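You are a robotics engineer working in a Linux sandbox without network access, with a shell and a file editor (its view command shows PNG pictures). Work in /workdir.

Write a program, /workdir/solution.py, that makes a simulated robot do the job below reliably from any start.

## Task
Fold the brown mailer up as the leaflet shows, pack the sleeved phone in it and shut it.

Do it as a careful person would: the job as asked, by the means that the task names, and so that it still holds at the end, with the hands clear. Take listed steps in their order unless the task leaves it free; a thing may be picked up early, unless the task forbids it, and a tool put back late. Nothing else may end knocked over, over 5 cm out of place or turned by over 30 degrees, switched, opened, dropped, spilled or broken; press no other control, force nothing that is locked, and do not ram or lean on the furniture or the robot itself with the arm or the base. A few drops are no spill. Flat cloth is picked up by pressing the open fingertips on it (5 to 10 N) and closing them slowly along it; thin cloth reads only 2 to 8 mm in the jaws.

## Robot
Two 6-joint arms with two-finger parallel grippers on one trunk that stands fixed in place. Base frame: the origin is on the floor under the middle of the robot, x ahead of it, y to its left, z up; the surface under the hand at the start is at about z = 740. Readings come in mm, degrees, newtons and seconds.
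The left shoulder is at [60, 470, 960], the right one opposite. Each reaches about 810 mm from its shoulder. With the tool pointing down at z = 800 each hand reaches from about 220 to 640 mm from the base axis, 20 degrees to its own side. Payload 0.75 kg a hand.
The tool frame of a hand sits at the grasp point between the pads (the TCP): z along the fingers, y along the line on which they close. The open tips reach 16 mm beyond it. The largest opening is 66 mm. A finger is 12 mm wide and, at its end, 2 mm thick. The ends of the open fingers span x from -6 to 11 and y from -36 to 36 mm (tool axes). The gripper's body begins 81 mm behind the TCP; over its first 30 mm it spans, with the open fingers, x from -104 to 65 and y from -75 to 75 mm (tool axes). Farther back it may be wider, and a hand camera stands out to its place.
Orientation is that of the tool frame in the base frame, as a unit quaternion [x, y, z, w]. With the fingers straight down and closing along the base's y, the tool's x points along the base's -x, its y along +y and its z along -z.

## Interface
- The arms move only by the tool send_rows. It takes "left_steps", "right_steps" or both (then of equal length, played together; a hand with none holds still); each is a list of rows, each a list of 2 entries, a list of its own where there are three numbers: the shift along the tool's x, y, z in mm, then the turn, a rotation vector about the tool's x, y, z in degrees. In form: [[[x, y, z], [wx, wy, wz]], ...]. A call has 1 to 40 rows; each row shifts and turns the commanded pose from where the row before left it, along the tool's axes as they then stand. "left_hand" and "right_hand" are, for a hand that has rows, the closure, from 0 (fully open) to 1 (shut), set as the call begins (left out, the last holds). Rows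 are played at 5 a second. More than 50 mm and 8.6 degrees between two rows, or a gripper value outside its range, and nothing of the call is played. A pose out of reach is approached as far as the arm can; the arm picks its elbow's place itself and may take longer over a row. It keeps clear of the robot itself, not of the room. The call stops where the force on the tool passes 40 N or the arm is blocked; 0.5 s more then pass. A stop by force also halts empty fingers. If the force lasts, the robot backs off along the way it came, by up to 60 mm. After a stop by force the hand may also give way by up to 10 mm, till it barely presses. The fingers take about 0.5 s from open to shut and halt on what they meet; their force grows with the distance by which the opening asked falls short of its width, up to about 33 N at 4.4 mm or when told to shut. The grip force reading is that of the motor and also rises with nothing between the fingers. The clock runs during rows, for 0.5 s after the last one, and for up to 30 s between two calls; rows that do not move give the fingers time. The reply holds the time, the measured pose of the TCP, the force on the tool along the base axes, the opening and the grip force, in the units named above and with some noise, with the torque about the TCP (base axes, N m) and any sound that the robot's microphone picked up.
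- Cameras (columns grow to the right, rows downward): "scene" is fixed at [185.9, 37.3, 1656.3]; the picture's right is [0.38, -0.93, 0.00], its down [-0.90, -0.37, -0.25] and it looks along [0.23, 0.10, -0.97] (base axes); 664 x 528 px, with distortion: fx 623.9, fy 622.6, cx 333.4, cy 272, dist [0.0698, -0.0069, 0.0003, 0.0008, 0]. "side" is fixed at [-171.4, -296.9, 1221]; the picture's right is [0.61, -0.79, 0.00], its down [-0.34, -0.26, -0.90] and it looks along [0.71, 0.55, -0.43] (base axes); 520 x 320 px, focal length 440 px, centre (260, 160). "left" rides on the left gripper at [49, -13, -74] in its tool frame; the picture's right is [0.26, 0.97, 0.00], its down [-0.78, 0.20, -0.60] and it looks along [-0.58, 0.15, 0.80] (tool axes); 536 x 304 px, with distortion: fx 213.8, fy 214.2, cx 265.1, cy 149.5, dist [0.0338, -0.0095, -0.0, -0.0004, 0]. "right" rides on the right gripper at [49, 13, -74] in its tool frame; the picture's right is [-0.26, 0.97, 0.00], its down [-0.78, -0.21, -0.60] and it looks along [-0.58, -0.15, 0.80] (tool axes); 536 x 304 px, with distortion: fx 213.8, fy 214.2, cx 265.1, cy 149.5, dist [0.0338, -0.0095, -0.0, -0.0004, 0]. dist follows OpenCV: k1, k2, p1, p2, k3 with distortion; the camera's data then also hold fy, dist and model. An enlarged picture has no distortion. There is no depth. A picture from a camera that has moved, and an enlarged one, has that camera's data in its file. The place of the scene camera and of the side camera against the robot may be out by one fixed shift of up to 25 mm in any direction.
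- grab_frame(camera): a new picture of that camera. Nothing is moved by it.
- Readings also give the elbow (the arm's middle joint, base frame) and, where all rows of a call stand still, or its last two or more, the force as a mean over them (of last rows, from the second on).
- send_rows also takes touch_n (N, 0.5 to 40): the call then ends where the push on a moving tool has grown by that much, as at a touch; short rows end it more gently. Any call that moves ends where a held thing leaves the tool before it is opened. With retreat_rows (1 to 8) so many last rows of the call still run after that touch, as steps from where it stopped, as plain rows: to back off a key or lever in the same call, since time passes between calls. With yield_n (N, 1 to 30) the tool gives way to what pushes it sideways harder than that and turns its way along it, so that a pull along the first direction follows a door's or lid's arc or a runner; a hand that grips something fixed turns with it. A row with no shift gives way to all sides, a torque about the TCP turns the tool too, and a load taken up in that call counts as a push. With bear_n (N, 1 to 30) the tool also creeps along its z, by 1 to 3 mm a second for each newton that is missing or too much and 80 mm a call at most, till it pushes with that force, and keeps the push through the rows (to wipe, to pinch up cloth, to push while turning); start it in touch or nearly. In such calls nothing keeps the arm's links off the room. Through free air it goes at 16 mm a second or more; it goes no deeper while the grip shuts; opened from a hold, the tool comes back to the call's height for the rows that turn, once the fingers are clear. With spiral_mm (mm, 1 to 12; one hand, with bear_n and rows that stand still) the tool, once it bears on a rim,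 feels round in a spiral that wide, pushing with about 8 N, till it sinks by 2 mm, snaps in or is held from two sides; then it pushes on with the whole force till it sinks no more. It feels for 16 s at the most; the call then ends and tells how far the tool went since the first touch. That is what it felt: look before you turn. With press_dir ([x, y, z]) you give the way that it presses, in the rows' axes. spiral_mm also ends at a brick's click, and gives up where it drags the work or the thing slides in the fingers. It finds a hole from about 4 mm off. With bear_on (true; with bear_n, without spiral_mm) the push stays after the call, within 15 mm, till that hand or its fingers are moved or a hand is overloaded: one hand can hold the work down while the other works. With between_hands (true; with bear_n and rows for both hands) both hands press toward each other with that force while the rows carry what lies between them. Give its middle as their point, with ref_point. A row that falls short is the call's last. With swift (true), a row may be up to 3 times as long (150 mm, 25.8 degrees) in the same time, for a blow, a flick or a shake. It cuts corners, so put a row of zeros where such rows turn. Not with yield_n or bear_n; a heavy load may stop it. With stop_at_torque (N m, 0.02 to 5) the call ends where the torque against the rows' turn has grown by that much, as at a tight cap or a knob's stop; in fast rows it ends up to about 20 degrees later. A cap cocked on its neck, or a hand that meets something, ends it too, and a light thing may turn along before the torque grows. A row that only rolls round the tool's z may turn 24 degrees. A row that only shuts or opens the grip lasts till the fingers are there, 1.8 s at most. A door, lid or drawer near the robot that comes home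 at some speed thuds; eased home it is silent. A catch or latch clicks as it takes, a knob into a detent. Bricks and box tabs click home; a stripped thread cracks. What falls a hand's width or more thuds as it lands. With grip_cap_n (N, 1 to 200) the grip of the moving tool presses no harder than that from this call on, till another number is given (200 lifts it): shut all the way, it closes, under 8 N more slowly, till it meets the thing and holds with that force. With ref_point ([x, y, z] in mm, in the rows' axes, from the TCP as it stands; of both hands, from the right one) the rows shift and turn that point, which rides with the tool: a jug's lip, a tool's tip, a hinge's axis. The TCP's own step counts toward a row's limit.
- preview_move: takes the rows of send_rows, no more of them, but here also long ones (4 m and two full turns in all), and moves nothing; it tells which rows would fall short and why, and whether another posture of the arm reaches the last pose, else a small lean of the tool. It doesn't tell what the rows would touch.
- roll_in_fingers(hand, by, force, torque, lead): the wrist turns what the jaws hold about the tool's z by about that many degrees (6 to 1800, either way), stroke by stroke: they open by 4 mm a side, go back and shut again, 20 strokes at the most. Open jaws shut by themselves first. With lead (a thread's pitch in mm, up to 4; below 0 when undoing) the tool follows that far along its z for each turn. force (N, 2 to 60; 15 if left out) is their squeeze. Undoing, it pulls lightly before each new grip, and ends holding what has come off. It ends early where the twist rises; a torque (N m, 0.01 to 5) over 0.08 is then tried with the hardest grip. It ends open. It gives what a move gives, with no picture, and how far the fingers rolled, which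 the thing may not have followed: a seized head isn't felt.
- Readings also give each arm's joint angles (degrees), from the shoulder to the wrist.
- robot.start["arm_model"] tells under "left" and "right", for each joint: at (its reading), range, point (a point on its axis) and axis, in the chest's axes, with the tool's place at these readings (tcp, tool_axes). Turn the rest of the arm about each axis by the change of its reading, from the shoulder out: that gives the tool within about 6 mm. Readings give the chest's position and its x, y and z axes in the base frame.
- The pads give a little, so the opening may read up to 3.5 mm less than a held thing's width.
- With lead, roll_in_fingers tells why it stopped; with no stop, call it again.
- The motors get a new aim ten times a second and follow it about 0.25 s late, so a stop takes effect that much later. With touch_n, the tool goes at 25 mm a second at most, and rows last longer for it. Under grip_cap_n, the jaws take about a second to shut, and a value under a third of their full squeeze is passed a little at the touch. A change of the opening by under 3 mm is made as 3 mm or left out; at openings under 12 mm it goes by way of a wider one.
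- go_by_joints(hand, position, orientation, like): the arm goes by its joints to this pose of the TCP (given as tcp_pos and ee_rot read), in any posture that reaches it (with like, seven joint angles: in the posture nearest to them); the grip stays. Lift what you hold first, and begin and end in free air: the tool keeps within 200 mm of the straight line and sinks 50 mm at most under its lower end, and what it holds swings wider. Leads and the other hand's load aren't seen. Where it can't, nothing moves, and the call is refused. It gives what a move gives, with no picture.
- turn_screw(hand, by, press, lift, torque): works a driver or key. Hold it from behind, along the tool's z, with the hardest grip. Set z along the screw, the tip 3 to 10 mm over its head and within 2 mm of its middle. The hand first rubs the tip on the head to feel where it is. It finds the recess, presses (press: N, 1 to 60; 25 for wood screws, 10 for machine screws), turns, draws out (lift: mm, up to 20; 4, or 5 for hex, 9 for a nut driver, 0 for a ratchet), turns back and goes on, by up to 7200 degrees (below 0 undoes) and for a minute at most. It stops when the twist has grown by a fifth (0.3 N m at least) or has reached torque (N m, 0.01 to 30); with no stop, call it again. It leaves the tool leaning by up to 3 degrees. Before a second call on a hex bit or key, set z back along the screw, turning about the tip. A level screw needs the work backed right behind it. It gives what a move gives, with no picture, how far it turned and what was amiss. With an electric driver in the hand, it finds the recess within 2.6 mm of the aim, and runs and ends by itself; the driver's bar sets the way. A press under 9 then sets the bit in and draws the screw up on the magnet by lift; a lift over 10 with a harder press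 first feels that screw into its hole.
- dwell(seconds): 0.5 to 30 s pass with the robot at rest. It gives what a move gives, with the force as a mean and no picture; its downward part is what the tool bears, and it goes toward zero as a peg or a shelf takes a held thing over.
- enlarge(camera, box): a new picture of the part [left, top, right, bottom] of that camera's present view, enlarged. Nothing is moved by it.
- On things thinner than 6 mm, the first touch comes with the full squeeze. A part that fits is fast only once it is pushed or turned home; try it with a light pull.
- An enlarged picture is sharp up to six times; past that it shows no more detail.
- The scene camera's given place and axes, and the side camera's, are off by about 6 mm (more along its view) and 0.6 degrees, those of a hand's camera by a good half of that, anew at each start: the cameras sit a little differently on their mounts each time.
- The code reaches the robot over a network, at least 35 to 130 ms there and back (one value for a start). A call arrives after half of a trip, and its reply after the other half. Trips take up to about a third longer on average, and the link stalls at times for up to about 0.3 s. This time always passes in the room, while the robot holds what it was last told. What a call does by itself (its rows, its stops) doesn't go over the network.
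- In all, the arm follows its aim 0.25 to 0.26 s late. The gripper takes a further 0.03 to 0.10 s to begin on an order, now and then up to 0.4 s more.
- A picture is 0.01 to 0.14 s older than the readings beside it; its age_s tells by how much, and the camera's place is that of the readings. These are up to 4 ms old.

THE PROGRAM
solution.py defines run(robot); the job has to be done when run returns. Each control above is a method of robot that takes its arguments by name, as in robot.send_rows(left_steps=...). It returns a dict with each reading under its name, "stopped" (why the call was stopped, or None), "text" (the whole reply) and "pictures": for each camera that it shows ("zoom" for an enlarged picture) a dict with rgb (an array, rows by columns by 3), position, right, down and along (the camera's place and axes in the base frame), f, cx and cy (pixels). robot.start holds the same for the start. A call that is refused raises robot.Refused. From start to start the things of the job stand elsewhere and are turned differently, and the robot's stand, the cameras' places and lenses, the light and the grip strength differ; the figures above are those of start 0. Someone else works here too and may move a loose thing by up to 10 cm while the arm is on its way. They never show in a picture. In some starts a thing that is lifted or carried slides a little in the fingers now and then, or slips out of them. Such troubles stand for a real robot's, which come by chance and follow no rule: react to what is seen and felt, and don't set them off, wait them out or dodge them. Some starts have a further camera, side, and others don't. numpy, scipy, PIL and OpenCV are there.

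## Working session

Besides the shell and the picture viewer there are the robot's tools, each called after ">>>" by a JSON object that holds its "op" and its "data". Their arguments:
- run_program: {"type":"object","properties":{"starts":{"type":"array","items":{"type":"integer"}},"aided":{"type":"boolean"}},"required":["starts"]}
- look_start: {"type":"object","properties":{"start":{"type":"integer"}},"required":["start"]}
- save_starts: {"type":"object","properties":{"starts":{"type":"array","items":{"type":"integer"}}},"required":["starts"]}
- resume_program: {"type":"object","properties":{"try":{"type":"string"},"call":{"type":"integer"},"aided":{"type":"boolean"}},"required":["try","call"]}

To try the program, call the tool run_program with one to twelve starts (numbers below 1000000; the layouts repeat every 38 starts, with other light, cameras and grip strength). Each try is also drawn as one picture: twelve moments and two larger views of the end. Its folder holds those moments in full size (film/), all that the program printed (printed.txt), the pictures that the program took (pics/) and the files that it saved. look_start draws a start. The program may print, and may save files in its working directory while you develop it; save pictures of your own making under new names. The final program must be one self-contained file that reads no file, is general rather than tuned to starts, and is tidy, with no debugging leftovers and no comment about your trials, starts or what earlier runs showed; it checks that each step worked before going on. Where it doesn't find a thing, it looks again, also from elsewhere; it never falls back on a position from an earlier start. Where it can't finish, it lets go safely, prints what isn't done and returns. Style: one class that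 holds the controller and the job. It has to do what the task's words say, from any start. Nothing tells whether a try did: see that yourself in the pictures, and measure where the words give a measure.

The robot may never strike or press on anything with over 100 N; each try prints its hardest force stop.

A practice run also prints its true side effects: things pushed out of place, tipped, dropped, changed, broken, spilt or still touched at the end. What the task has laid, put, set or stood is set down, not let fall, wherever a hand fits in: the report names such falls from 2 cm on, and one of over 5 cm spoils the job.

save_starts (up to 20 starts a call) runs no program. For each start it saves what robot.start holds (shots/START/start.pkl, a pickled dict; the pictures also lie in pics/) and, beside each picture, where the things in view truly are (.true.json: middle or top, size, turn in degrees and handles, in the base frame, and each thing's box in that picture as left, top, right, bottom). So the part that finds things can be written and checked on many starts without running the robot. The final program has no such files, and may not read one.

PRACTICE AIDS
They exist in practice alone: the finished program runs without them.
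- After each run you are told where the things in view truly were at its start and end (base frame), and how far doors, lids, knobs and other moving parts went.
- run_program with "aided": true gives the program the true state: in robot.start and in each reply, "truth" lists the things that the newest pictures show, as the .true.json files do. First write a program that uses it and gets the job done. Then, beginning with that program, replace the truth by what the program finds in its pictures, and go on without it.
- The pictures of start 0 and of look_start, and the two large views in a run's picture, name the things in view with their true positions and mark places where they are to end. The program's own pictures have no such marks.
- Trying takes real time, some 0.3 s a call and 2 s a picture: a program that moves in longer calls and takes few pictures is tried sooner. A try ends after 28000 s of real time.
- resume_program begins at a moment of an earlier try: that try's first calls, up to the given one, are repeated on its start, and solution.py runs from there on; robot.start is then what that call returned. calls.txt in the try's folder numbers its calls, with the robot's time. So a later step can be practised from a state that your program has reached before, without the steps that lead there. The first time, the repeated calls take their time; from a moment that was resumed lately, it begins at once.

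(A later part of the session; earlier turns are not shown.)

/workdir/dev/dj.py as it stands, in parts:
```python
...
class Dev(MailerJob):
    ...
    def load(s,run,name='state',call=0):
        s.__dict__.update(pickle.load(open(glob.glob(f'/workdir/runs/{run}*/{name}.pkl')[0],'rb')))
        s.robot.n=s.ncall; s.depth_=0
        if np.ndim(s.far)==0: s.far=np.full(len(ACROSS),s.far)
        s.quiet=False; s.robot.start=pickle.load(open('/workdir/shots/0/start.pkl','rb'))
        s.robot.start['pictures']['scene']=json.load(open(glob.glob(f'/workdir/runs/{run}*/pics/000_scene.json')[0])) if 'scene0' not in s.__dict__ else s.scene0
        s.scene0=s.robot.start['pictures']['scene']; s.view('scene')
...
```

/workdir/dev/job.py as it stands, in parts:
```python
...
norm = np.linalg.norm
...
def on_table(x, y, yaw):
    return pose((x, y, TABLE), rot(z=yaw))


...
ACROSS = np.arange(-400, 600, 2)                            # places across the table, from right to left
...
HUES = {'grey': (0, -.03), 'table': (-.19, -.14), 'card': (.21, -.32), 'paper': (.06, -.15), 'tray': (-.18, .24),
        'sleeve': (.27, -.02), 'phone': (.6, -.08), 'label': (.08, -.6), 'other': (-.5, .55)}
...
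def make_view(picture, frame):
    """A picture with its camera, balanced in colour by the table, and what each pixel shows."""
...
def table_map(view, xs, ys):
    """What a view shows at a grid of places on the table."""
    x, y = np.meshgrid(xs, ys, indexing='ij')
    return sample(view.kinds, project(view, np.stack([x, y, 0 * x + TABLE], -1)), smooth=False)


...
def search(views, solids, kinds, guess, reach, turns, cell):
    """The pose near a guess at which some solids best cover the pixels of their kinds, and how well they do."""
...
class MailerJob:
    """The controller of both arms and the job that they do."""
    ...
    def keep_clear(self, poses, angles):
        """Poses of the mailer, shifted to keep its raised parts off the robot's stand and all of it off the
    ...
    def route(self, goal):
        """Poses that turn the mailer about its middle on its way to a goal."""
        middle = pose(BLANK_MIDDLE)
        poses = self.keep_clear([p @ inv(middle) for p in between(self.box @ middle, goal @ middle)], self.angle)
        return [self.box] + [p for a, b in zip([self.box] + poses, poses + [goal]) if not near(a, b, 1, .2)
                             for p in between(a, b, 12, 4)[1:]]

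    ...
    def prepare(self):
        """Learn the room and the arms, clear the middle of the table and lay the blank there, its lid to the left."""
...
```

>>> {"op": "resume_program", "data": {"try": "112_start236", "call": 222, "aided": true}}

```text
start 236: the program ran to its end; ended at 3745 s after 2142 calls; force stops 0; side effects: rb tray was pushed out of place; picture: runs/116_start236/film.png
truly, at the start (base frame, mm): brown mailer middle [363.0, 251.0, 741.0], turned -60.0 degrees; sleeved phone middle [363.0, -80.0, 756.0], turned -118.0 degrees; brown mailer inside top [366.0, 253.0, 743.0], turned -60.0 degrees; brown mailer right front ear middle [353.0, 115.0, 741.0], turned to -0.0 degrees (shut 90.0, open 0.0); blue parts tray middle [363.0, -80.0, 745.0], turned -118.0 degrees; brown mailer right wall top middle [433.0, 128.0, 741.0], turned to 0.0 degrees (shut 90.0, open 0.0); brown mailer right inner wall middle [445.0, 106.0, 741.0], turned to 0.0 degrees (shut 90.0, open 0.0); brown mailer right outer wall middle [420.0, 150.0, 741.0], turned to 0.0 degrees (shut 90.0, open 0.0); brown mailer front wall middle [296.0, 213.0, 741.0], turned to 0.0 degrees (shut 90.0, open 0.0); brown mailer left inner wall middle [280.0, 396.0, 741.0], turned to 0.0 degrees (shut 90.0, open 0.0); brown mailer left wall top middle [292.0, 374.0, 741.0], turned to 0.0 degrees (shut 90.0, open 0.0); brown mailer right back ear middle [484.0, 190.0, 741.0], turned to 0.0 degrees (shut 90.0, open 0.0); brown mailer left back ear middle [372.0, 386.0, 741.0], turned to 0.0 degrees (shut 90.0, open 0.0); brown mailer left outer wall middle [305.0, 352.0, 741.0], turned to 0.0 degrees (shut 90.0, open 0.0); brown mailer left lid wing middle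 [448.0, 412.0, 741.0], turned to 0.0 degrees (shut 90.0, open 0.0); brown mailer left front ear middle [241.0, 312.0, 741.0], turned to -0.0 degrees (shut 90.0, open 0.0)
truly, at the end (base frame, mm): brown mailer middle [322.0, 139.0, 742.0], turned 2.0 degrees; sleeved phone middle [364.0, -328.0, 756.0], turned -118.0 degrees; brown mailer inside top [322.0, 143.0, 743.0], turned 2.0 degrees; brown mailer left lid wing middle [218.0, 288.0, 742.0], turned to 0.5 degrees (shut 90.0, open 0.0); brown mailer lid middle [316.0, 290.0, 742.0], turned to -0.0 degrees (shut 90.0, open 0.0); brown mailer tuck flap middle [313.0, 361.0, 742.0], turned to 0.8 degrees (shut 90.0, open 0.0); brown mailer left back ear middle [206.0, 210.0, 742.0], turned to 0.5 degrees (shut 90.0, open 0.0); brown mailer back wall middle [319.0, 216.0, 742.0], turned to 0.0 degrees (shut 90.0, open 0.0); blue parts tray middle [364.0, -329.0, 745.0], turned -118.0 degrees; brown mailer left outer wall middle [206.0, 134.0, 742.0], turned to 0.5 degrees (shut 90.0, open 0.0); brown mailer right lid wing middle [414.0, 296.0, 742.0], turned to 0.8 degrees (shut 90.0, open 0.0); brown mailer left wall top middle [180.0, 133.0, 742.0], turned to -0.1 degrees (shut 90.0, open 0.0); brown mailer left inner wall middle [155.0, 132.0, 742.0], turned to -0.0 degrees (shut 90.0, open 0.0); brown mailer right back ear middle [432.0, 219.0, 742.0], turned to 0.5 degrees (shut 90.0, open 0.0); brown mailer left front ear middle [212.0, 59.0, 742.0], turned to 1.1 degrees (shut 90.0, open 0.0); brown mailer front wall middle [325.0, 63.0, 742.0], turned to 1.0 degrees (shut 90.0, open 0.0)
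truly, parts that move: brown mailer right front ear turns from 90 (shut) to 0 (open) degrees: -0 at the start, -0 to 1.1 on the way, 0.8 at the end; brown mailer right wall top turns from 90 (shut) to 0 (open) degrees: 0 at the start, 0 to 0.2 on the way, -0 at the end; brown mailer right inner wall turns from 90 (shut) to 0 (open) degrees: 0 at the start, 0 to 0.1 on the way, -0 at the end; brown mailer right outer wall turns from 90 (shut) to 0 (open) degrees: 0 at the start, 0 to 1.1 on the way, 0.1 at the end; brown mailer front wall turns from 90 (shut) to 0 (open) degrees: 0 at the start, -0.4 to 14.2 on the way, 1 at the end; brown mailer left inner wall turns from 90 (shut) to 0 (open) degrees: 0 at the start, 0 to 0 on the way, -0 at the end; brown mailer left wall top turns from 90 (shut) to 0 (open) degrees: 0 at the start, -0.1 to 0 on the way, -0.1 at the end; brown mailer right back ear turns from 90 (shut) to 0 (open) degrees: 0 at the start, 0 to 0.7 on the way, 0.5 at the end
h [ 0.1 -0.1] F [4.4, -9.0, 11.8] w 48.6 47.3 46.8 g 9.2 angle 11.5 [319. 142.]
{'push': 3, 'press': 25, 'cap': 9} -45 level -3.0 h [0.5 0.3] F [2.4, -10.1, 14.8] w 51.0 50.2 49.7 g 8.7 angle 12.2 [282. 143.]
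SHORT ["left hand out of reach, approached as far as the arm can: row 2 (row 2: the arm would meet the robot's body; short by 6.0 mm and 1.0 degrees)"]
{} TROUBLE left hand out of reach, approached as far as the arm can
{'push': 0, 'press': 25} -45 level -2.9 h [0.2 0.3] F [3.9, -7.2, 14.3] w 52.8 52.8 34.6 g 0.5 angle 0.2 [325. 141.]
SHORT ["right hand out of reach, approached as far as the arm can: row 3 (row 3: the arm would meet the robot's body; short by 3.0 mm and 1.0 degrees)"]
relay right hand out of reach, approached as far as the 
{'push': 1.5, 'press': 27} -45 level -2.9 h [0.3 0.6] F [3.9, -9.9, 15.4] w 53.8 53.6 53.0 g 9.8 angle 14.2 [322. 143.]
{} 45 level -3.3 h [0.4 0.3] F [5.7, -10.7, 11.8] w 50.7 48.9 48.6 g 8.5 angle 12.6 [322. 141.]
{'push': 3, 'press': 25, 'cap': 9} -45 level -3.0 h [0.3 0.1] F [2.9, -6.3, 11.3] w 51.5 50.7 50.4 g 8.1 angle 12.6 [340. 141.]
{} -45 level -3.3 h [ 0.1 -0. ] F [2.4, -6.5, 9.6] w 50.2 48.9 47.3 g 9.5 angle 11.4 [323. 142.]
SHORT ["left hand out of reach, approached as far as the arm can: row 3 (row 3: the arm would meet the robot's body; short by 6.0 mm and 1.0 degrees)"]
{'push': 0, 'press': 25} TROUBLE left hand out of reach, approached as far as the arm can
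{'push': 1.5, 'press': 27} -45 level -3.2 h [-0.2  0.2] F [5.2, -9.6, 14.5] w 52.3 52.0 51.2 g 8.8 angle 12.4 [327. 143.]
{} 45 level -3.3 h [ 0.2 -0. ] F [1.9, -4.2, 8.9] w 48.1 46.0 45.8 g 8.4 angle 12.2 [312. 138.]
SHORT ["left hand out of reach, approached as far as the arm can: row 2 (row 2: the arm would meet the robot's body; short by 5.0 mm and 1.0 degrees)"]
{'push': 3, 'press': 25, 'cap': 9} TROUBLE left hand out of reach, approached as far as the arm can
{} -45 level -3.3 h [-0.  -0.1] F [2.0, -6.7, 9.0] w 51.5 50.2 48.9 g 8.2 angle 12.0 [323. 140.]
{'push': 0, 'press': 25} -45 level -3.0 h [0.3 0.3] F [1.0, -2.1, 10.9] w 52.5 52.5 51.5 g 9.1 angle 13.4 [321. 141.]
{'push': 1.5, 'press': 27} -45 level -3.4 h [0. 0.] F [4.4, -10.2, 15.4] w 52.0 51.5 50.7 g 8.9 angle 12.7 [321. 133.]
{} 45 level -3.3 h [ 0.3 -0.3] F [2.8, -4.2, 9.9] w 46.8 45.5 43.2 g 8.9 angle 10.0 [321. 141.]
relay the blank is out of reach
{'push': 3, 'press': 25, 'cap': 9} -45 level -3.3 h [-0. -0.] F [4.9, -10.3, 13.6] w 50.7 50.2 49.9 g 8.7 angle 12.2 [324. 139.]
```

```bash
cd /workdir; grep -v SHORT runs/116_start236/printed.txt | cut -c1-170
```

```text
{} -45 level -3.3 h [ 0.1 -0.3] F [1.5, -7.2, 10.2] w 49.4 48.4 48.1 g 8.6 angle 12.6 [315. 135.]
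{'push': 0, 'press': 25} -45 level -3.3 h [ 0.3 -0.2] F [1.6, -3.4, 14.2] w 49.4 49.1 48.1 g 9.4 angle 12.2 [316. 143.]
{'push': 1.5, 'press': 27} -45 level -3.1 h [ 0.1 -0. ] F [3.1, -7.3, 14.8] w 49.9 49.4 33.5 g 1.3 angle 0.2 [314. 135.]
{} 45 level -3.0 h [0.6 0.1] F [4.0, -8.5, 11.1] w 49.7 47.6 46.3 g 9.2 angle 12.1 [277. 138.]
{'push': 3, 'press': 25, 'cap': 9} -45 level -3.0 h [0.2 0. ] F [2.7, -8.3, 12.7] w 53.0 52.8 52.0 g 6.1 angle 12.5 [322. 140.]
{} -45 level -3.0 h [ 0.2 -0.1] F [3.1, -8.9, 10.5] w 52.8 51.7 50.7 g 8.6 angle 12.6 [323. 140.]
relay right hand out of reach, approached as far as the 
drawing the right hand back: right hand out of reach, approached as far as the arm can
{'push': 0, 'press': 25} TROUBLE left hand out of reach, approached as far as the arm can
{'push': 1.5, 'press': 27} TROUBLE left hand out of reach, approached as far as the arm can
{} 45 level -3.4 h [ 0.1 -0.1] F [4.4, -9.0, 11.8] w 48.6 47.3 46.8 g 9.2 angle 11.5 [319. 142.]
{'push': 3, 'press': 25, 'cap': 9} -45 level -3.0 h [0.5 0.3] F [2.4, -10.1, 14.8] w 51.0 50.2 49.7 g 8.7 angle 12.2 [282. 143.]
{} TROUBLE left hand out of reach, approached as far as the arm can
{'push': 0, 'press': 25} -45 level -2.9 h [0.2 0.3] F [3.9, -7.2, 14.3] w 52.8 52.8 34.6 g 0.5 angle 0.2 [325. 141.]
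relay right hand out of reach, approached as far as the 
{'push': 1.5, 'press': 27} -45 level -2.9 h [0.3 0.6] F [3.9, -9.9, 15.4] w 53.8 53.6 53.0 g 9.8 angle 14.2 [322. 143.]
{} 45 level -3.3 h [0.4 0.3] F [5.7, -10.7, 11.8] w 50.7 48.9 48.6 g 8.5 angle 12.6 [322. 141.]
{'push': 3, 'press': 25, 'cap': 9} -45 level -3.0 h [0.3 0.1] F [2.9, -6.3, 11.3] w 51.5 50.7 50.4 g 8.1 angle 12.6 [340. 141.]
{} -45 level -3.3 h [ 0.1 -0. ] F [2.4, -6.5, 9.6] w 50.2 48.9 47.3 g 9.5 angle 11.4 [323. 142.]
{'push': 0, 'press': 25} TROUBLE left hand out of reach, approached as far as the arm can
{'push': 1.5, 'press': 27} -45 level -3.2 h [-0.2  0.2] F [5.2, -9.6, 14.5] w 52.3 52.0 51.2 g 8.8 angle 12.4 [327. 143.]
{} 45 level -3.3 h [ 0.2 -0. ] F [1.9, -4.2, 8.9] w 48.1 46.0 45.8 g 8.4 angle 12.2 [312. 138.]
{'push': 3, 'press': 25, 'cap': 9} TROUBLE left hand out of reach, approached as far as the arm can
{} -45 level -3.3 h [-0.  -0.1] F [2.0, -6.7, 9.0] w 51.5 50.2 48.9 g 8.2 angle 12.0 [323. 140.]
{'push': 0, 'press': 25} -45 level -3.0 h [0.3 0.3] F [1.0, -2.1, 10.9] w 52.5 52.5 51.5 g 9.1 angle 13.4 [321. 141.]
{'push': 1.5, 'press': 27} -45 level -3.4 h [0. 0.] F [4.4, -10.2, 15.4] w 52.0 51.5 50.7 g 8.9 angle 12.7 [321. 133.]
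{} 45 level -3.3 h [ 0.3 -0.3] F [2.8, -4.2, 9.9] w 46.8 45.5 43.2 g 8.9 angle 10.0 [321. 141.]
relay the blank is out of reach
{'push': 3, 'press': 25, 'cap': 9} -45 level -3.3 h [-0. -0.] F [4.9, -10.3, 13.6] w 50.7 50.2 49.9 g 8.7 angle 12.2 [324. 139.]
```

```bash
cd /workdir/dev; cat dry.py; cat > t30.py <<'E'
from dj import *
s=pickle.load(open('/workdir/runs/112_start236/prepare.pkl','rb'))
j=MailerJob.__new__(MailerJob); j.__dict__.update(s)
print(list(zip(ACROSS[::15],j.far[::15].tolist())))
print(j.edge)
g,=j.keep_clear([on_table(345,8,0)],{'front':90}); print(g[:2,3])
for start in ((314,150,0),(314,160,-2),(277,138,0),(300,120,0)):
  j.box=on_table(*start)
  print([tuple(p[:2,3].round().tolist()) for p in j.route(g)])
  print([tuple(p[:2,3].round().tolist()) for p in j.route(on_table(315,140,0))])
E
python3 t30.py
```

```text
"""offline dry run: reach and clearances"""
from dj import *
from scipy.spatial import cKDTree
def _loft(secs,step):
    P=[]
    for (s0,*a),(s1,*b) in zip(secs,secs[1:]):
        for t in np.linspace(0,1,max(2,int((s1-s0)/step)+1)):
            x0,x1,y0,y1=np.array(a)*(1-t)+np.array(b)*t; z=16-(s0+(s1-s0)*t)
            xs=np.linspace(x0,x1,max(2,int((x1-x0)/step)+1)); ys=np.linspace(y0,y1,max(2,int((y1-y0)/step)+1))
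            P+=[(x,y,z) for i,x in enumerate(xs) for j,y in enumerate(ys) if t in(0,1) or i in(0,len(xs)-1) or j in(0,len(ys)-1)]
    return np.array(P)
FING=_loft([(0,-2.5,9.5,0,2),(52,-20,17,3.2,25),(80,-30,22,5,31),(97,-30,25,5,31)],4)
def _body(g):
    return np.vstack([_loft(s,9) for s in ([(97,-35,25,-75,75),(125,-35,25,-75,75)],[(125,-30,30,-30,30),(216,-30,30,-30,30)],[(105,-104,-60,-23,23),(160,-104,-60,-23,23)],
      [(130,-60,-30,-15,15),(170,-60,-30,-15,15)],[(90,42,65,-13*g-12,-13*g+12),(115,25,65,-13*g-12,-13*g+12)])])
BODY={h:_body(SIDE[h]) for h in HANDS}
def fingers(w): return np.vstack([FING+[0,w/2,0],(FING+[0,w/2,0])*[1,-1,1]])
def poly_dist(P,o):
    a=np.array(o,float); b=np.roll(a,-1,0); e=b-a; keep=(e*e).sum(1)>1e-9; a=a[keep]; e=e[keep]; b=b[keep]
    d=P[:,None,:2]-a; t=np.clip((d*e).sum(2)/(e*e).sum(1),0,1); r=np.linalg.norm(d-t[...,None]*e,axis=2).min(1)
    y=P[:,None,1]; ins=(((a[:,1]>y)!=(b[:,1]>y))&(d[...,0]<e[:,0]*d[...,1]/np.where(e[:,1]==0,1e-9,e[:,1]))).sum(1)%2==1
    return np.hypot(np.where(ins,0,r),np.maximum(0,abs(P[:,2]-1.4)-1.4))
def panels_dist(P,F,skip=(),far=30):
    best=(far,'')
    for n,(_,_,_,o) in PANELS.items():
        if n in skip: continue
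        L=apply(inv(F[n]),P); o=np.array(o); m=(abs(L[:,2])<best[0]+3)&(L[:,:2]>o.min(0)-best[0]).all(1)&(L[:,:2]<o.max(0)+best[0]).all(1)
        if m.any():
            d=poly_dist(L[m],o).min()
            if d<best[0]: best=(d,n)
    return best
def cloud(h,M,w):
    f=fingers(w); b=apply(M,BODY[h])
    try:
        q=joints_for(h,M); F=links(h,q); arm=np.linspace(F[2][:3,3],F[4][:3,3],16); b=np.vstack([b,arm-[0,0,25],arm+[0,25,0],arm-[0,25,0]])
    except Trouble: q=None
    return apply(M,f[f[:,2]<10]),b,q
def report(h,M,w,box,ang,skip=()):
    F=panel_frames(box,ang); f,b,q=cloud(h,M,w); A=np.vstack([f,b])
    flat=tuple(n for n in PANELS if F[n][2,2]>.999 and abs(F[n][2,3]-TABLE)<2)
    slab=np.hypot(np.maximum(0,A[:,0]-170),np.maximum(0,np.maximum(A[:,2]-833,785-A[:,2]))).min()
    return dict(f=panels_dist(f,F,tuple(skip)+flat),b=panels_dist(b,F),tab=b[:,2].min()-740,slab=slab,q=q,xmax=A[:,0].max())
def apart(Ml,wl,Mr,wr):
    a=np.vstack(cloud('left',Ml,wl)[:2]); b=np.vstack(cloud('right',Mr,wr)[:2]); return cKDTree(a).query(b,distance_upper_bound=99)[0].min().clip(0,99)
def show(r): return f"fing {r['f'][0]:.0f} {SH(r['f'][1])} body {r['b'][0]:.0f} {SH(r['b'][1])} tab {r['tab']:.0f} slab {r['slab']:.0f} xmax {r['xmax']:.0f} q {None if r['q'] is None else np.round(r['q']).astype(int).tolist()}"
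class Dry(Dev):
    skip=(); quiet=True; every=2
    def __init__(s,box,angle={}):
        s._g={h:joints_for(h,s.rest_pose(h)) for h in HANDS}; s.goal={}
        class R: Refused=KeyError; start={h+'_opening':66 for h in HANDS}
        super().__init__(R); s.box=box; s.angle.update(angle); s.worst={}; s.rows=0
    def read_pose(s,h): return tool_pose(h,s.goal.get(h,s._g[h]))
    def commands(s,h,path,forces=None):
        o=OTHER[h]
        for q in list(path)[::-s.every]:
            M=tool_pose(h,q); r=report(h,M,s.opening[h],s.box,s.angle,s.skip)
            for k,v in (('fing',r['f']),('body',r['b']),('tab',(r['tab'],'')),('slab',(r['slab'],'')),('leaf',((lambda A:(np.interp(A[:,1],ACROSS,s.far)+.58*(A[:,2]-740)-A[:,0]).min())(np.vstack(cloud(h,M,s.opening[h])[:2])),'')),('lee',(leeway(q),f'j{1+np.argmin(np.minimum(q-JOINT_RANGE[:,0],JOINT_RANGE[:,1]-q))}')),
                ('hands',(apart(*((M,s.opening[h],s.wanted(o),s.opening[o]) if h=='left' else (s.wanted(o),s.opening[o],M,s.opening[h]))),''))):
                if k not in s.worst or v[0]<s.worst[k][0]: s.worst[k]=(v[0],h[0]+':'+SH(v[1]))
        s.rows+=len(path); return super().commands(h,path,forces)
    def send(s,c,**k):
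        for h in HANDS: s.reply[h+'_opening']=s.opening[h]+(10 if k.get('grip_cap_n',200)<200 else 0) if getattr(s,'what','')!='pack the phone' else 55; s.reply[h+'_opening']=s.reply[h+'_opening'] or 2; s.reply[h+'_gripper_force']=8; s.reply[h+'_ft_force']=np.array([0,0,30.])
    def jump(s,h,M): s.goal[h]=s.solve(h,M)
    def check_still(s): pass
    def dump(s,*a): pass
    def trace(s,*a): pass
    def look(s,*a): pass
    def wait(s,t): s.rows+=5*t
    def dbg(s,tag,*a,**k): s.mark(tag)
    def mark(s,tag=''):
        if s.worst: print(f'{tag:10}',' | '.join(f'{k} {v:.0f} {n}' for k,(v,n) in s.worst.items()),f'| t {s.rows/5:.0f}')
        s.worst={}
[(np.int64(-400), 442), (np.int64(-370), 420), (np.int64(-340), 420), (np.int64(-310), 420), (np.int64(-280), 420), (np.int64(-250), 420), (np.int64(-220), 420), (np.int64(-190), 420), (np.int64(-160), 420), (np.int64(-130), 420), (np.int64(-100), 420), (np.int64(-70), 420), (np.int64(-40), 420), (np.int64(-10), 420), (np.int64(20), 420), (np.int64(50), 420), (np.int64(80), 422), (np.int64(110), 440), (np.int64(140), 458), (np.int64(170), 476), (np.int64(200), 496), (np.int64(230), 514), (np.int64(260), 532), (np.int64(290), 550), (np.int64(320), 568), (np.int64(350), 586), (np.int64(380), 606), (np.int64(410), 652), (np.int64(440), 730), (np.int64(470), 758), (np.int64(500), 758), (np.int64(530), 758), (np.int64(560), 758), (np.int64(590), 758)]
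188
[317.2 130. ]
[(314.0, 150.0), (303.0, 150.0), (293.0, 150.0), (282.0, 150.0), (271.0, 150.0), (260.0, 150.0), (250.0, 150.0), (239.0, 150.0), (236.0, 143.0), (232.0, 137.0), (227.0, 130.0), (238.0, 130.0), (249.0, 130.0), (261.0, 130.0), (272.0, 130.0), (283.0, 130.0), (295.0, 130.0), (306.0, 130.0), (317.0, 130.0)]
[(314.0, 150.0), (303.0, 150.0), (293.0, 150.0), (282.0, 150.0), (271.0, 150.0), (260.0, 150.0), (250.0, 150.0), (239.0, 150.0), (237.0, 145.0), (233.0, 140.0), (245.0, 140.0), (256.0, 140.0), (268.0, 140.0), (280.0, 140.0), (292.0, 140.0), (303.0, 140.0), (315.0, 140.0)]
[(314.0, 160.0), (302.0, 160.0), (291.0, 160.0), (279.0, 160.0), (267.0, 160.0), (256.0, 160.0), (244.0, 160.0), (240.0, 152.0), (235.0, 145.0), (231.0, 137.0), (227.0, 130.0), (238.0, 130.0), (249.0, 130.0), (261.0, 130.0), (272.0, 130.0), (283.0, 130.0), (295.0, 130.0), (306.0, 130.0), (317.0, 130.0)]
[(314.0, 160.0), (302.0, 160.0), (291.0, 160.0), (279.0, 160.0), (267.0, 160.0), (256.0, 160.0), (244.0, 160.0), (240.0, 153.0), (237.0, 147.0), (233.0, 140.0), (245.0, 140.0), (256.0, 140.0), (268.0, 140.0), (280.0, 140.0), (292.0, 140.0), (303.0, 140.0), (315.0, 140.0)]
[(277.0, 138.0), (266.0, 138.0), (255.0, 138.0), (244.0, 138.0), (233.0, 138.0), (232.0, 137.0), (231.0, 135.0), (231.0, 134.0), (230.0, 133.0), (228.0, 131.0), (227.0, 130.0), (238.0, 130.0), (249.0, 130.0), (261.0, 130.0), (272.0, 130.0), (283.0, 130.0), (295.0, 130.0), (306.0, 130.0), (317.0, 130.0)]
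[(277.0, 138.0), (266.0, 138.0), (255.0, 138.0), (244.0, 138.0), (233.0, 138.0), (245.0, 140.0), (256.0, 140.0), (268.0, 140.0), (280.0, 140.0), (292.0, 140.0), (303.0, 140.0), (315.0, 140.0)]
[(300.0, 120.0), (289.0, 120.0), (278.0, 120.0), (267.0, 120.0), (256.0, 120.0), (245.0, 120.0), (234.0, 120.0), (223.0, 120.0), (224.0, 123.0), (226.0, 127.0), (227.0, 130.0), (238.0, 130.0), (249.0, 130.0), (261.0, 130.0), (272.0, 130.0), (283.0, 130.0), (295.0, 130.0), (306.0, 130.0), (317.0, 130.0)]
[(300.0, 120.0), (289.0, 120.0), (278.0, 120.0), (267.0, 120.0), (256.0, 120.0), (245.0, 120.0), (234.0, 120.0), (223.0, 120.0), (225.0, 125.0), (227.0, 130.0), (231.0, 135.0), (233.0, 140.0), (245.0, 140.0), (256.0, 140.0), (268.0, 140.0), (280.0, 140.0), (292.0, 140.0), (303.0, 140.0), (315.0, 140.0)]
```

View /workdir/runs/116_start236/film.png

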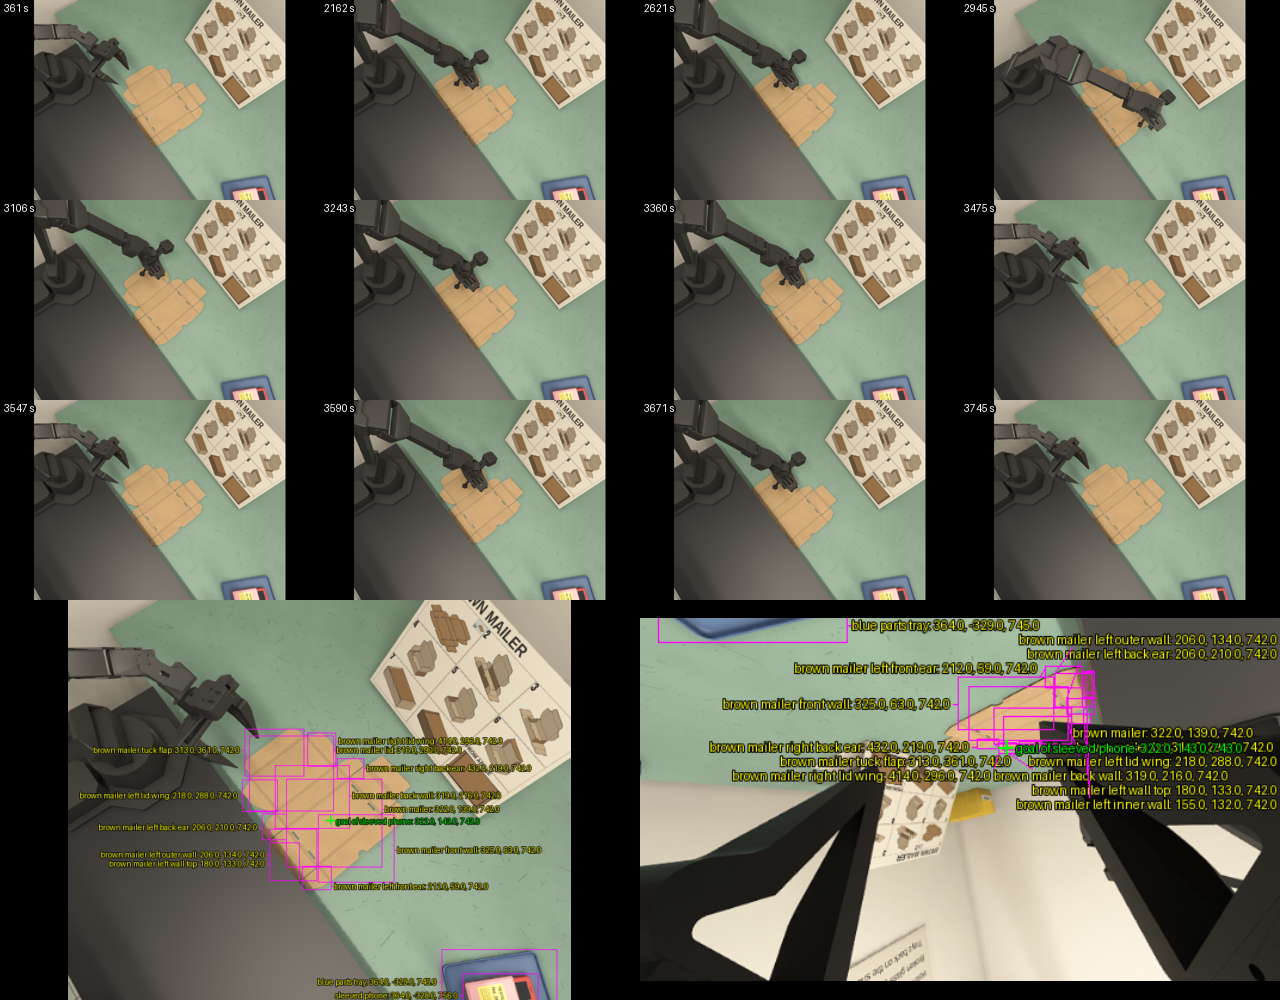

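```bash
cd /workdir/dev; ls ../runs/112_start236 | head -40; ls ../runs/112_start236/pics | head -60; cat rr.py rec.py; head -30 ../runs/112_start236/out.txt | cut -c1-200
```

```text
calls.txt
fail.pkl
film
film.png
l1.pkl
l2.pkl
l3.pkl
l4.pkl
l5.pkl
l6.pkl
l7.pkl
l8.pkl
lay_the_blank_ready.pkl
log.txt
look01.pk
look02.pk
look03.pk
look04.pk
look05.pk
look06.pk
look07.pk
look08.pk
out.txt
pics
prepare.pkl
printed.txt
rec.pk
slide_the_tray_aside.pkl
solution.py
trace.txt
000_left.json
000_left.png
000_right.json
000_right.png
000_scene.json
000_scene.png
000_side.json
000_side.png
003_scene.json
003_scene.png
006_left.json
006_left.png
010_left.json
010_left.png
014_left.json
014_left.png
017_left.json
017_left.png
021_left.json
021_left.png
024_left.json
024_left.png
028_left.json
028_left.png
034_right.json
034_right.png
038_right.json
038_right.png
041_right.json
041_right.png
045_right.json
045_right.png
049_right.json
049_right.png
053_right.json
053_right.png
058_right.json
058_right.png
063_scene.json
063_scene.png
064_scene.json
064_scene.png
065_scene.json
065_scene.png
068_right.json
068_right.png
072_scene.json
072_scene.png
076_scene.json
076_scene.png
087_scene.json
087_scene.png
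090_right.json
090_right.png
094_scene.json
094_scene.png
097_scene.json
097_scene.png
111_scene.json
111_scene.png
"""replay a recorded unaided run through Dev: python3 rr.py 108_start163 ; writes out.txt, trace.txt and state dumps into the run dir"""
import sys,os; sys.path.insert(0,'/workdir/dev')
from dj import *
d=glob.glob('/workdir/runs/'+sys.argv[1]+'*')[0]; os.chdir(d)
for f in('trace.txt','log.txt'):
    if os.path.exists(f): os.remove(f)
class End(BaseException): pass
class Tape:
    class Refused(Exception): pass
    def __init__(s): s.f=open('rec.pk','rb'); s.start=pickle.load(s.f); s.i=0
    def __getattr__(s,n):
        def g(**k):
            try: m,kw,r=pickle.load(s.f)
            except EOFError: raise End
            s.i+=1
            if m!=n: print('DIVERGED',s.i,n,m,file=sys.__stdout__); raise End
            for a in k:
                x,y=k[a],kw.get(a)
                if a.endswith('steps') and y is not None: x,y=np.sum(x,0),np.sum(y,0)
                if y is None or (x!=y if isinstance(x,str) else not np.allclose(x,y,atol=.3)): s.__dict__.setdefault('diff',[]).append((s.i,a))
            return r
        return g
class R(Dev):
    def dump(s,name='state',loud=True):
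        pickle.dump({a:v for a,v in s.__dict__.items() if a not in('robot','reply','P','overview')}|{'ncall':s.robot.n},open(name+'.pkl','wb')); s.trace('DUMP',name,s.robot.n)
    def look(s,*c):
        super().look(*c); s.trace('LOOK',s.nlook); s.dump(f'l{s.nlook}')
tape=Tape(); tape.diff=[]
try: R(tape).main()
except End: pass
print(tape.i,'calls; differing',len(tape.diff),tape.diff[:6])
import sys,pickle; sys.path.insert(0,'/workdir/dev')
import final_old
class Rec:
    def __init__(s,r): s.r=r; s.f=open('rec.pk','wb'); pickle.dump(r.start,s.f)
    def __getattr__(s,n):
        f=getattr(s.r,n)
        if not callable(f) or n=='Refused': return f
        def g(**k):
            r=f(**k); pickle.dump((n,k,r if n in('grab_frame','enlarge') else {a:b for a,b in r.items() if a!='pictures'}),s.f); s.f.flush(); return r
        return g
def run(robot): final_old.run(Rec(robot))
adjust 0.38 [ -0.6  -0.   -0.1  -0.9   0.5  -3.   -2.   -1.8   4.6  -0.1  -0.1   0.   -1.3  -0.1  -0.4   5.4  -0.9   0.7  -1.    0.3  -1.    0.3   0.2   0.2 -28.3 -14.4   0.9]
tray [368. -72.] 62.0 0.82
STEP slide the tray aside 0
phone [368. -72.] 60.0 0.63
tray [ 370. -326.] 62.0 0.85
STEP lay the blank ready 0
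SHORT ["left hand out of reach, approached as far as the arm can: row 5 (row 5: the arm would meet the robot's body; short by 6.0 mm and 0.0 degrees)"]
lay the blank ready: left hand out of reach, approached as far as the arm can
lay the blank ready: once more
STEP lay the blank ready 1
lay the blank ready: once more
STEP lay the blank ready 2
lay the blank ready: once more
STEP lay the blank ready 3
adjust 0.44 [ -0.5   0.    0.1  -1.    0.5  -2.9  -1.9  -1.7   3.7  -0.1  -0.2  -0.   -1.3  -0.2  -0.2   5.4  -0.8   0.7  -1.2   0.2  -0.5   0.2   0.2   0.2 -29.1 -15.3   1.   -3.7   0.6   0.1]
STEP lift the front wall 0
LOOK1 0.97 [316. 145.] -3.9  front 0
lift the front wall: once more
STEP lift the front wall 1
LOOK2 0.98 [315. 153.] -4.6  front 0
lift the front wall: once more
STEP lift the front wall 2
LOOK3 0.97 [316. 164.] -5.6  front 0
lift the front wall: once more
STEP lift the front wall 3
LOOK4 0.95 [317. 175.] -6.5  front 0
lift the front wall: once more
STEP lift the front wall 4
LOOK5 0.96 [317. 183.] -7.3  front 0
lift the front wall: once more
```

```bash
cd /workdir/dev; cat > t31.py <<'E'
from dj import *
d='/workdir/runs/112_start236/'
s=pickle.load(open(d+'prepare.pkl','rb'))
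pic=json.load(open(d+'pics/064_scene.json')); pic['rgb']=cv2.imread(d+'pics/064_scene.png')[...,::-1]
print(pic.keys())
v=make_view(pic,s['scene_frame'])
pal=np.array([(90,90,90),(0,160,0),(0,120,220),(255,255,255),(255,0,0),(200,100,255),(0,0,255),(0,255,255),(255,0,255)],np.uint8)
xs=np.arange(420,760,2)
m=table_map(v,xs,ACROSS)
im=np.hstack([pic['rgb'][...,::-1],pal[v.kinds]])
t=pal[m][::-1,::-1]; t=cv2.resize(t,None,fx=2,fy=2,interpolation=cv2.INTER_NEAREST); t=np.pad(t,((0,0),(0,im.shape[1]-t.shape[1]),(0,0)))
cv2.imwrite('t31.png',np.vstack([im,t]))
E
python3 t31.py
```

```text
dict_keys(['position', 'right', 'down', 'along', 'f', 'cx', 'cy', 'fy', 'dist', 'model', 'age_s', 'rgb'])
```

View /workdir/dev/t31.png

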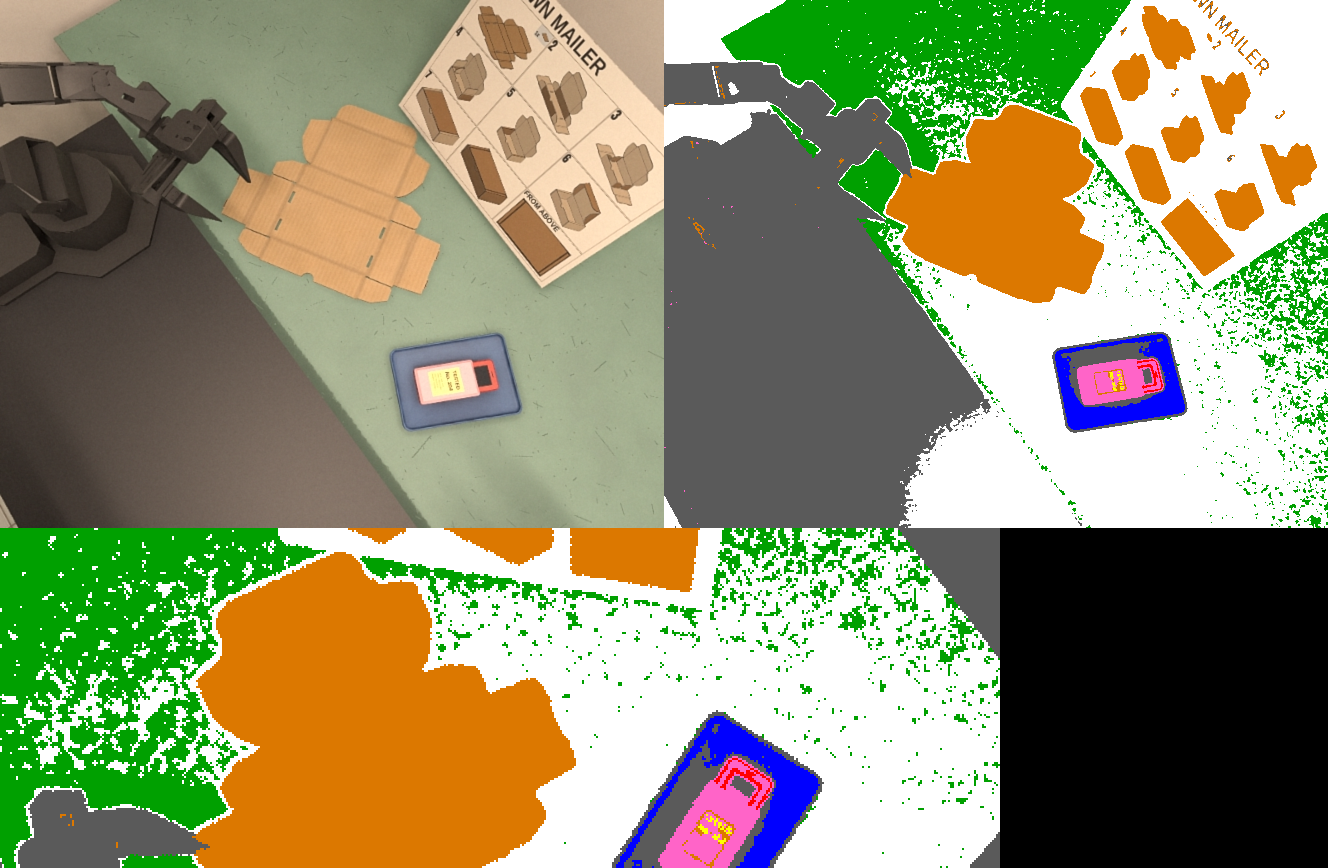

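```bash
cd /workdir/dev; ls ../shots | wc -l; cat > t32.py <<'E'
from dj import *
import re as R
files={}
for f in sorted(glob.glob('/workdir/runs/*/pics/000_scene.png'))+sorted(glob.glob('/workdir/shots/*/pics/000_scene.png')):
    n=int(R.search(r'(?:start|shots/)(\d+)',f)[1]); files.setdefault(n,f)
print(len(files))
def casts(rgb0):
    rgb=cv2.GaussianBlur(rgb0.astype(np.float32),(0,0),.7)+4
    hue=np.log(rgb[...,::2]/rgb[...,1:2])[::3,::3][rgb[::3,::3,1]>40]
    c=np.array(HUES['table']); out=[]
    for i in range(8):
        m=norm(hue-c,axis=1)<.13
        if m.sum()>.02*rgb[::3,::3,1].size: c=np.median(hue[m],0)
        out.append(c-HUES['table'])
    return out,m.mean()
rows=[]
for n,f in files.items():
    for cam in ('scene','left','right'):
        o,sh=casts(cv2.imread(f.replace('scene',cam))[...,::-1]); rows.append((cam,n,o[0],o[2],o[-1],sh))
np.set_printoptions(precision=2)
for cam in ('scene','left','right'):
    r=[x for x in rows if x[0]==cam]; A=np.array([x[4] for x in r]); print(cam,A.mean(0),A.std(0),A.min(0),A.max(0))
    for x in sorted(r,key=lambda x:-norm(x[4]-x[2]))[:9]: print('  ',x[1:5],round(x[5],2))
E
python3 t32.py
```

```text
38
104
scene [0.   0.02] [0.03 0.03] [-0.08 -0.07] [0.09 0.09]
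   (54, array([-0.05,  0.05]), array([-0.05,  0.05]), array([-0.05,  0.05])) 0.4
   (3, array([-0.08,  0.04]), array([-0.08,  0.04]), array([-0.08,  0.04])) 0.35
   (48, array([ 0.08, -0.06]), array([ 0.08, -0.06]), array([ 0.08, -0.06])) 0.37
   (45, array([-0.05,  0.05]), array([-0.05,  0.05]), array([-0.05,  0.05])) 0.39
   (56, array([-0.03,  0.01]), array([-0.03,  0.01]), array([-0.03,  0.01])) 0.45
   (44, array([0.03, 0.02]), array([0.03, 0.02]), array([0.03, 0.02])) 0.44
   (21, array([-0.03, -0.  ]), array([-0.03, -0.  ]), array([-0.03, -0.  ])) 0.36
   (62, array([-0.03,  0.02]), array([-0.03,  0.02]), array([-0.03,  0.02])) 0.28
   (61, array([0.04, 0.  ]), array([0.04, 0.  ]), array([0.04, 0.  ])) 0.31
left [0.01 0.01] [0.03 0.03] [-0.07 -0.08] [0.12 0.08]
   (70, array([ 0.11, -0.05]), array([ 0.12, -0.05]), array([ 0.12, -0.05])) 0.4
   (64, array([ 0.11, -0.04]), array([ 0.11, -0.04]), array([ 0.11, -0.04])) 0.45
   (47, array([ 0.05, -0.07]), array([ 0.06, -0.07]), array([ 0.06, -0.07])) 0.42
   (56, array([-0.05,  0.05]), array([-0.06,  0.05]), array([-0.06,  0.05])) 0.38
   (9, array([ 0.05, -0.01]), array([ 0.05, -0.  ]), array([ 0.05, -0.  ])) 0.44
   (72, array([0.01, 0.05]), array([0.01, 0.05]), array([0.01, 0.05])) 0.36
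   (232, array([-0.07,  0.02]), array([-0.07,  0.02]), array([-0.07,  0.02])) 0.37
   (117, array([ 0.06, -0.03]), array([ 0.07, -0.03]), array([ 0.07, -0.03])) 0.41
   (236, array([ 0.05, -0.01]), array([ 0.05, -0.01]), array([ 0.05, -0.01])) 0.37
right [0.02 0.03] [0.03 0.03] [-0.04 -0.08] [0.12 0.08]
   (122, array([ 0.11, -0.06]), array([ 0.12, -0.06]), array([ 0.12, -0.06])) 0.58
   (83, array([0.01, 0.05]), array([0.01, 0.05]), array([0.01, 0.05])) 0.2
   (32, array([0.03, 0.03]), array([0.03, 0.03]), array([0.03, 0.03])) 0.5
   (84, array([0.04, 0.05]), array([0.04, 0.05]), array([0.04, 0.05])) 0.48
   (77, array([ 0.09, -0.02]), array([ 0.09, -0.02]), array([ 0.09, -0.02])) 0.51
   (25, array([0.04, 0.03]), array([0.05, 0.03]), array([0.05, 0.03])) 0.5
   (33, array([0.05, 0.06]), array([0.06, 0.06]), array([0.06, 0.06])) 0.33
   (55, array([0.03, 0.01]), array([0.03, 0.01]), array([0.03, 0.01])) 0.46
   (4, array([ 0.09, -0.01]), array([ 0.09, -0.01]), array([ 0.09, -0.01])) 0.53
```

```bash
cd /workdir/dev; cat >> t32.py <<'E'
print([x for x in rows if x[5]<.15 or x[1]==236])
im=cv2.imread('/workdir/runs/112_start236/pics/064_scene.png')[...,::-1].astype(float)+4
for (x,y) in ((300,50),(350,330),(450,470),(600,400),(600,120),(330,200),(200,400),(420,400)):
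    p=im[y-4:y+5,x-4:x+5].mean((0,1)); print((x,y),p.round(),np.log(p[::2]/p[1]))
E
python3 t32.py | tail -9
```

```text
[('scene', 236, array([0., 0.]), array([0., 0.]), array([0., 0.]), np.float64(0.011666838364067168)), ('left', 236, array([ 0.05, -0.01]), array([ 0.05, -0.01]), array([ 0.05, -0.01]), np.float64(0.3736231884057971)), ('right', 236, array([0.04, 0.01]), array([0.04, 0.01]), array([0.04, 0.01]), np.float64(0.5580416777985573))]
(300, 50) [141. 152. 123.] [-0.07 -0.21]
(350, 330) [172. 182. 151.] [-0.06 -0.19]
(450, 470) [178. 186. 155.] [-0.05 -0.18]
(600, 400) [168. 178. 148.] [-0.06 -0.19]
(600, 120) [242. 213. 180.] [ 0.13 -0.17]
(330, 200) [220. 166. 114.] [ 0.28 -0.38]
(200, 400) [108.  95.  85.] [ 0.13 -0.11]
(420, 400) [187. 152. 152.] [ 0.21 -0.  ]
```

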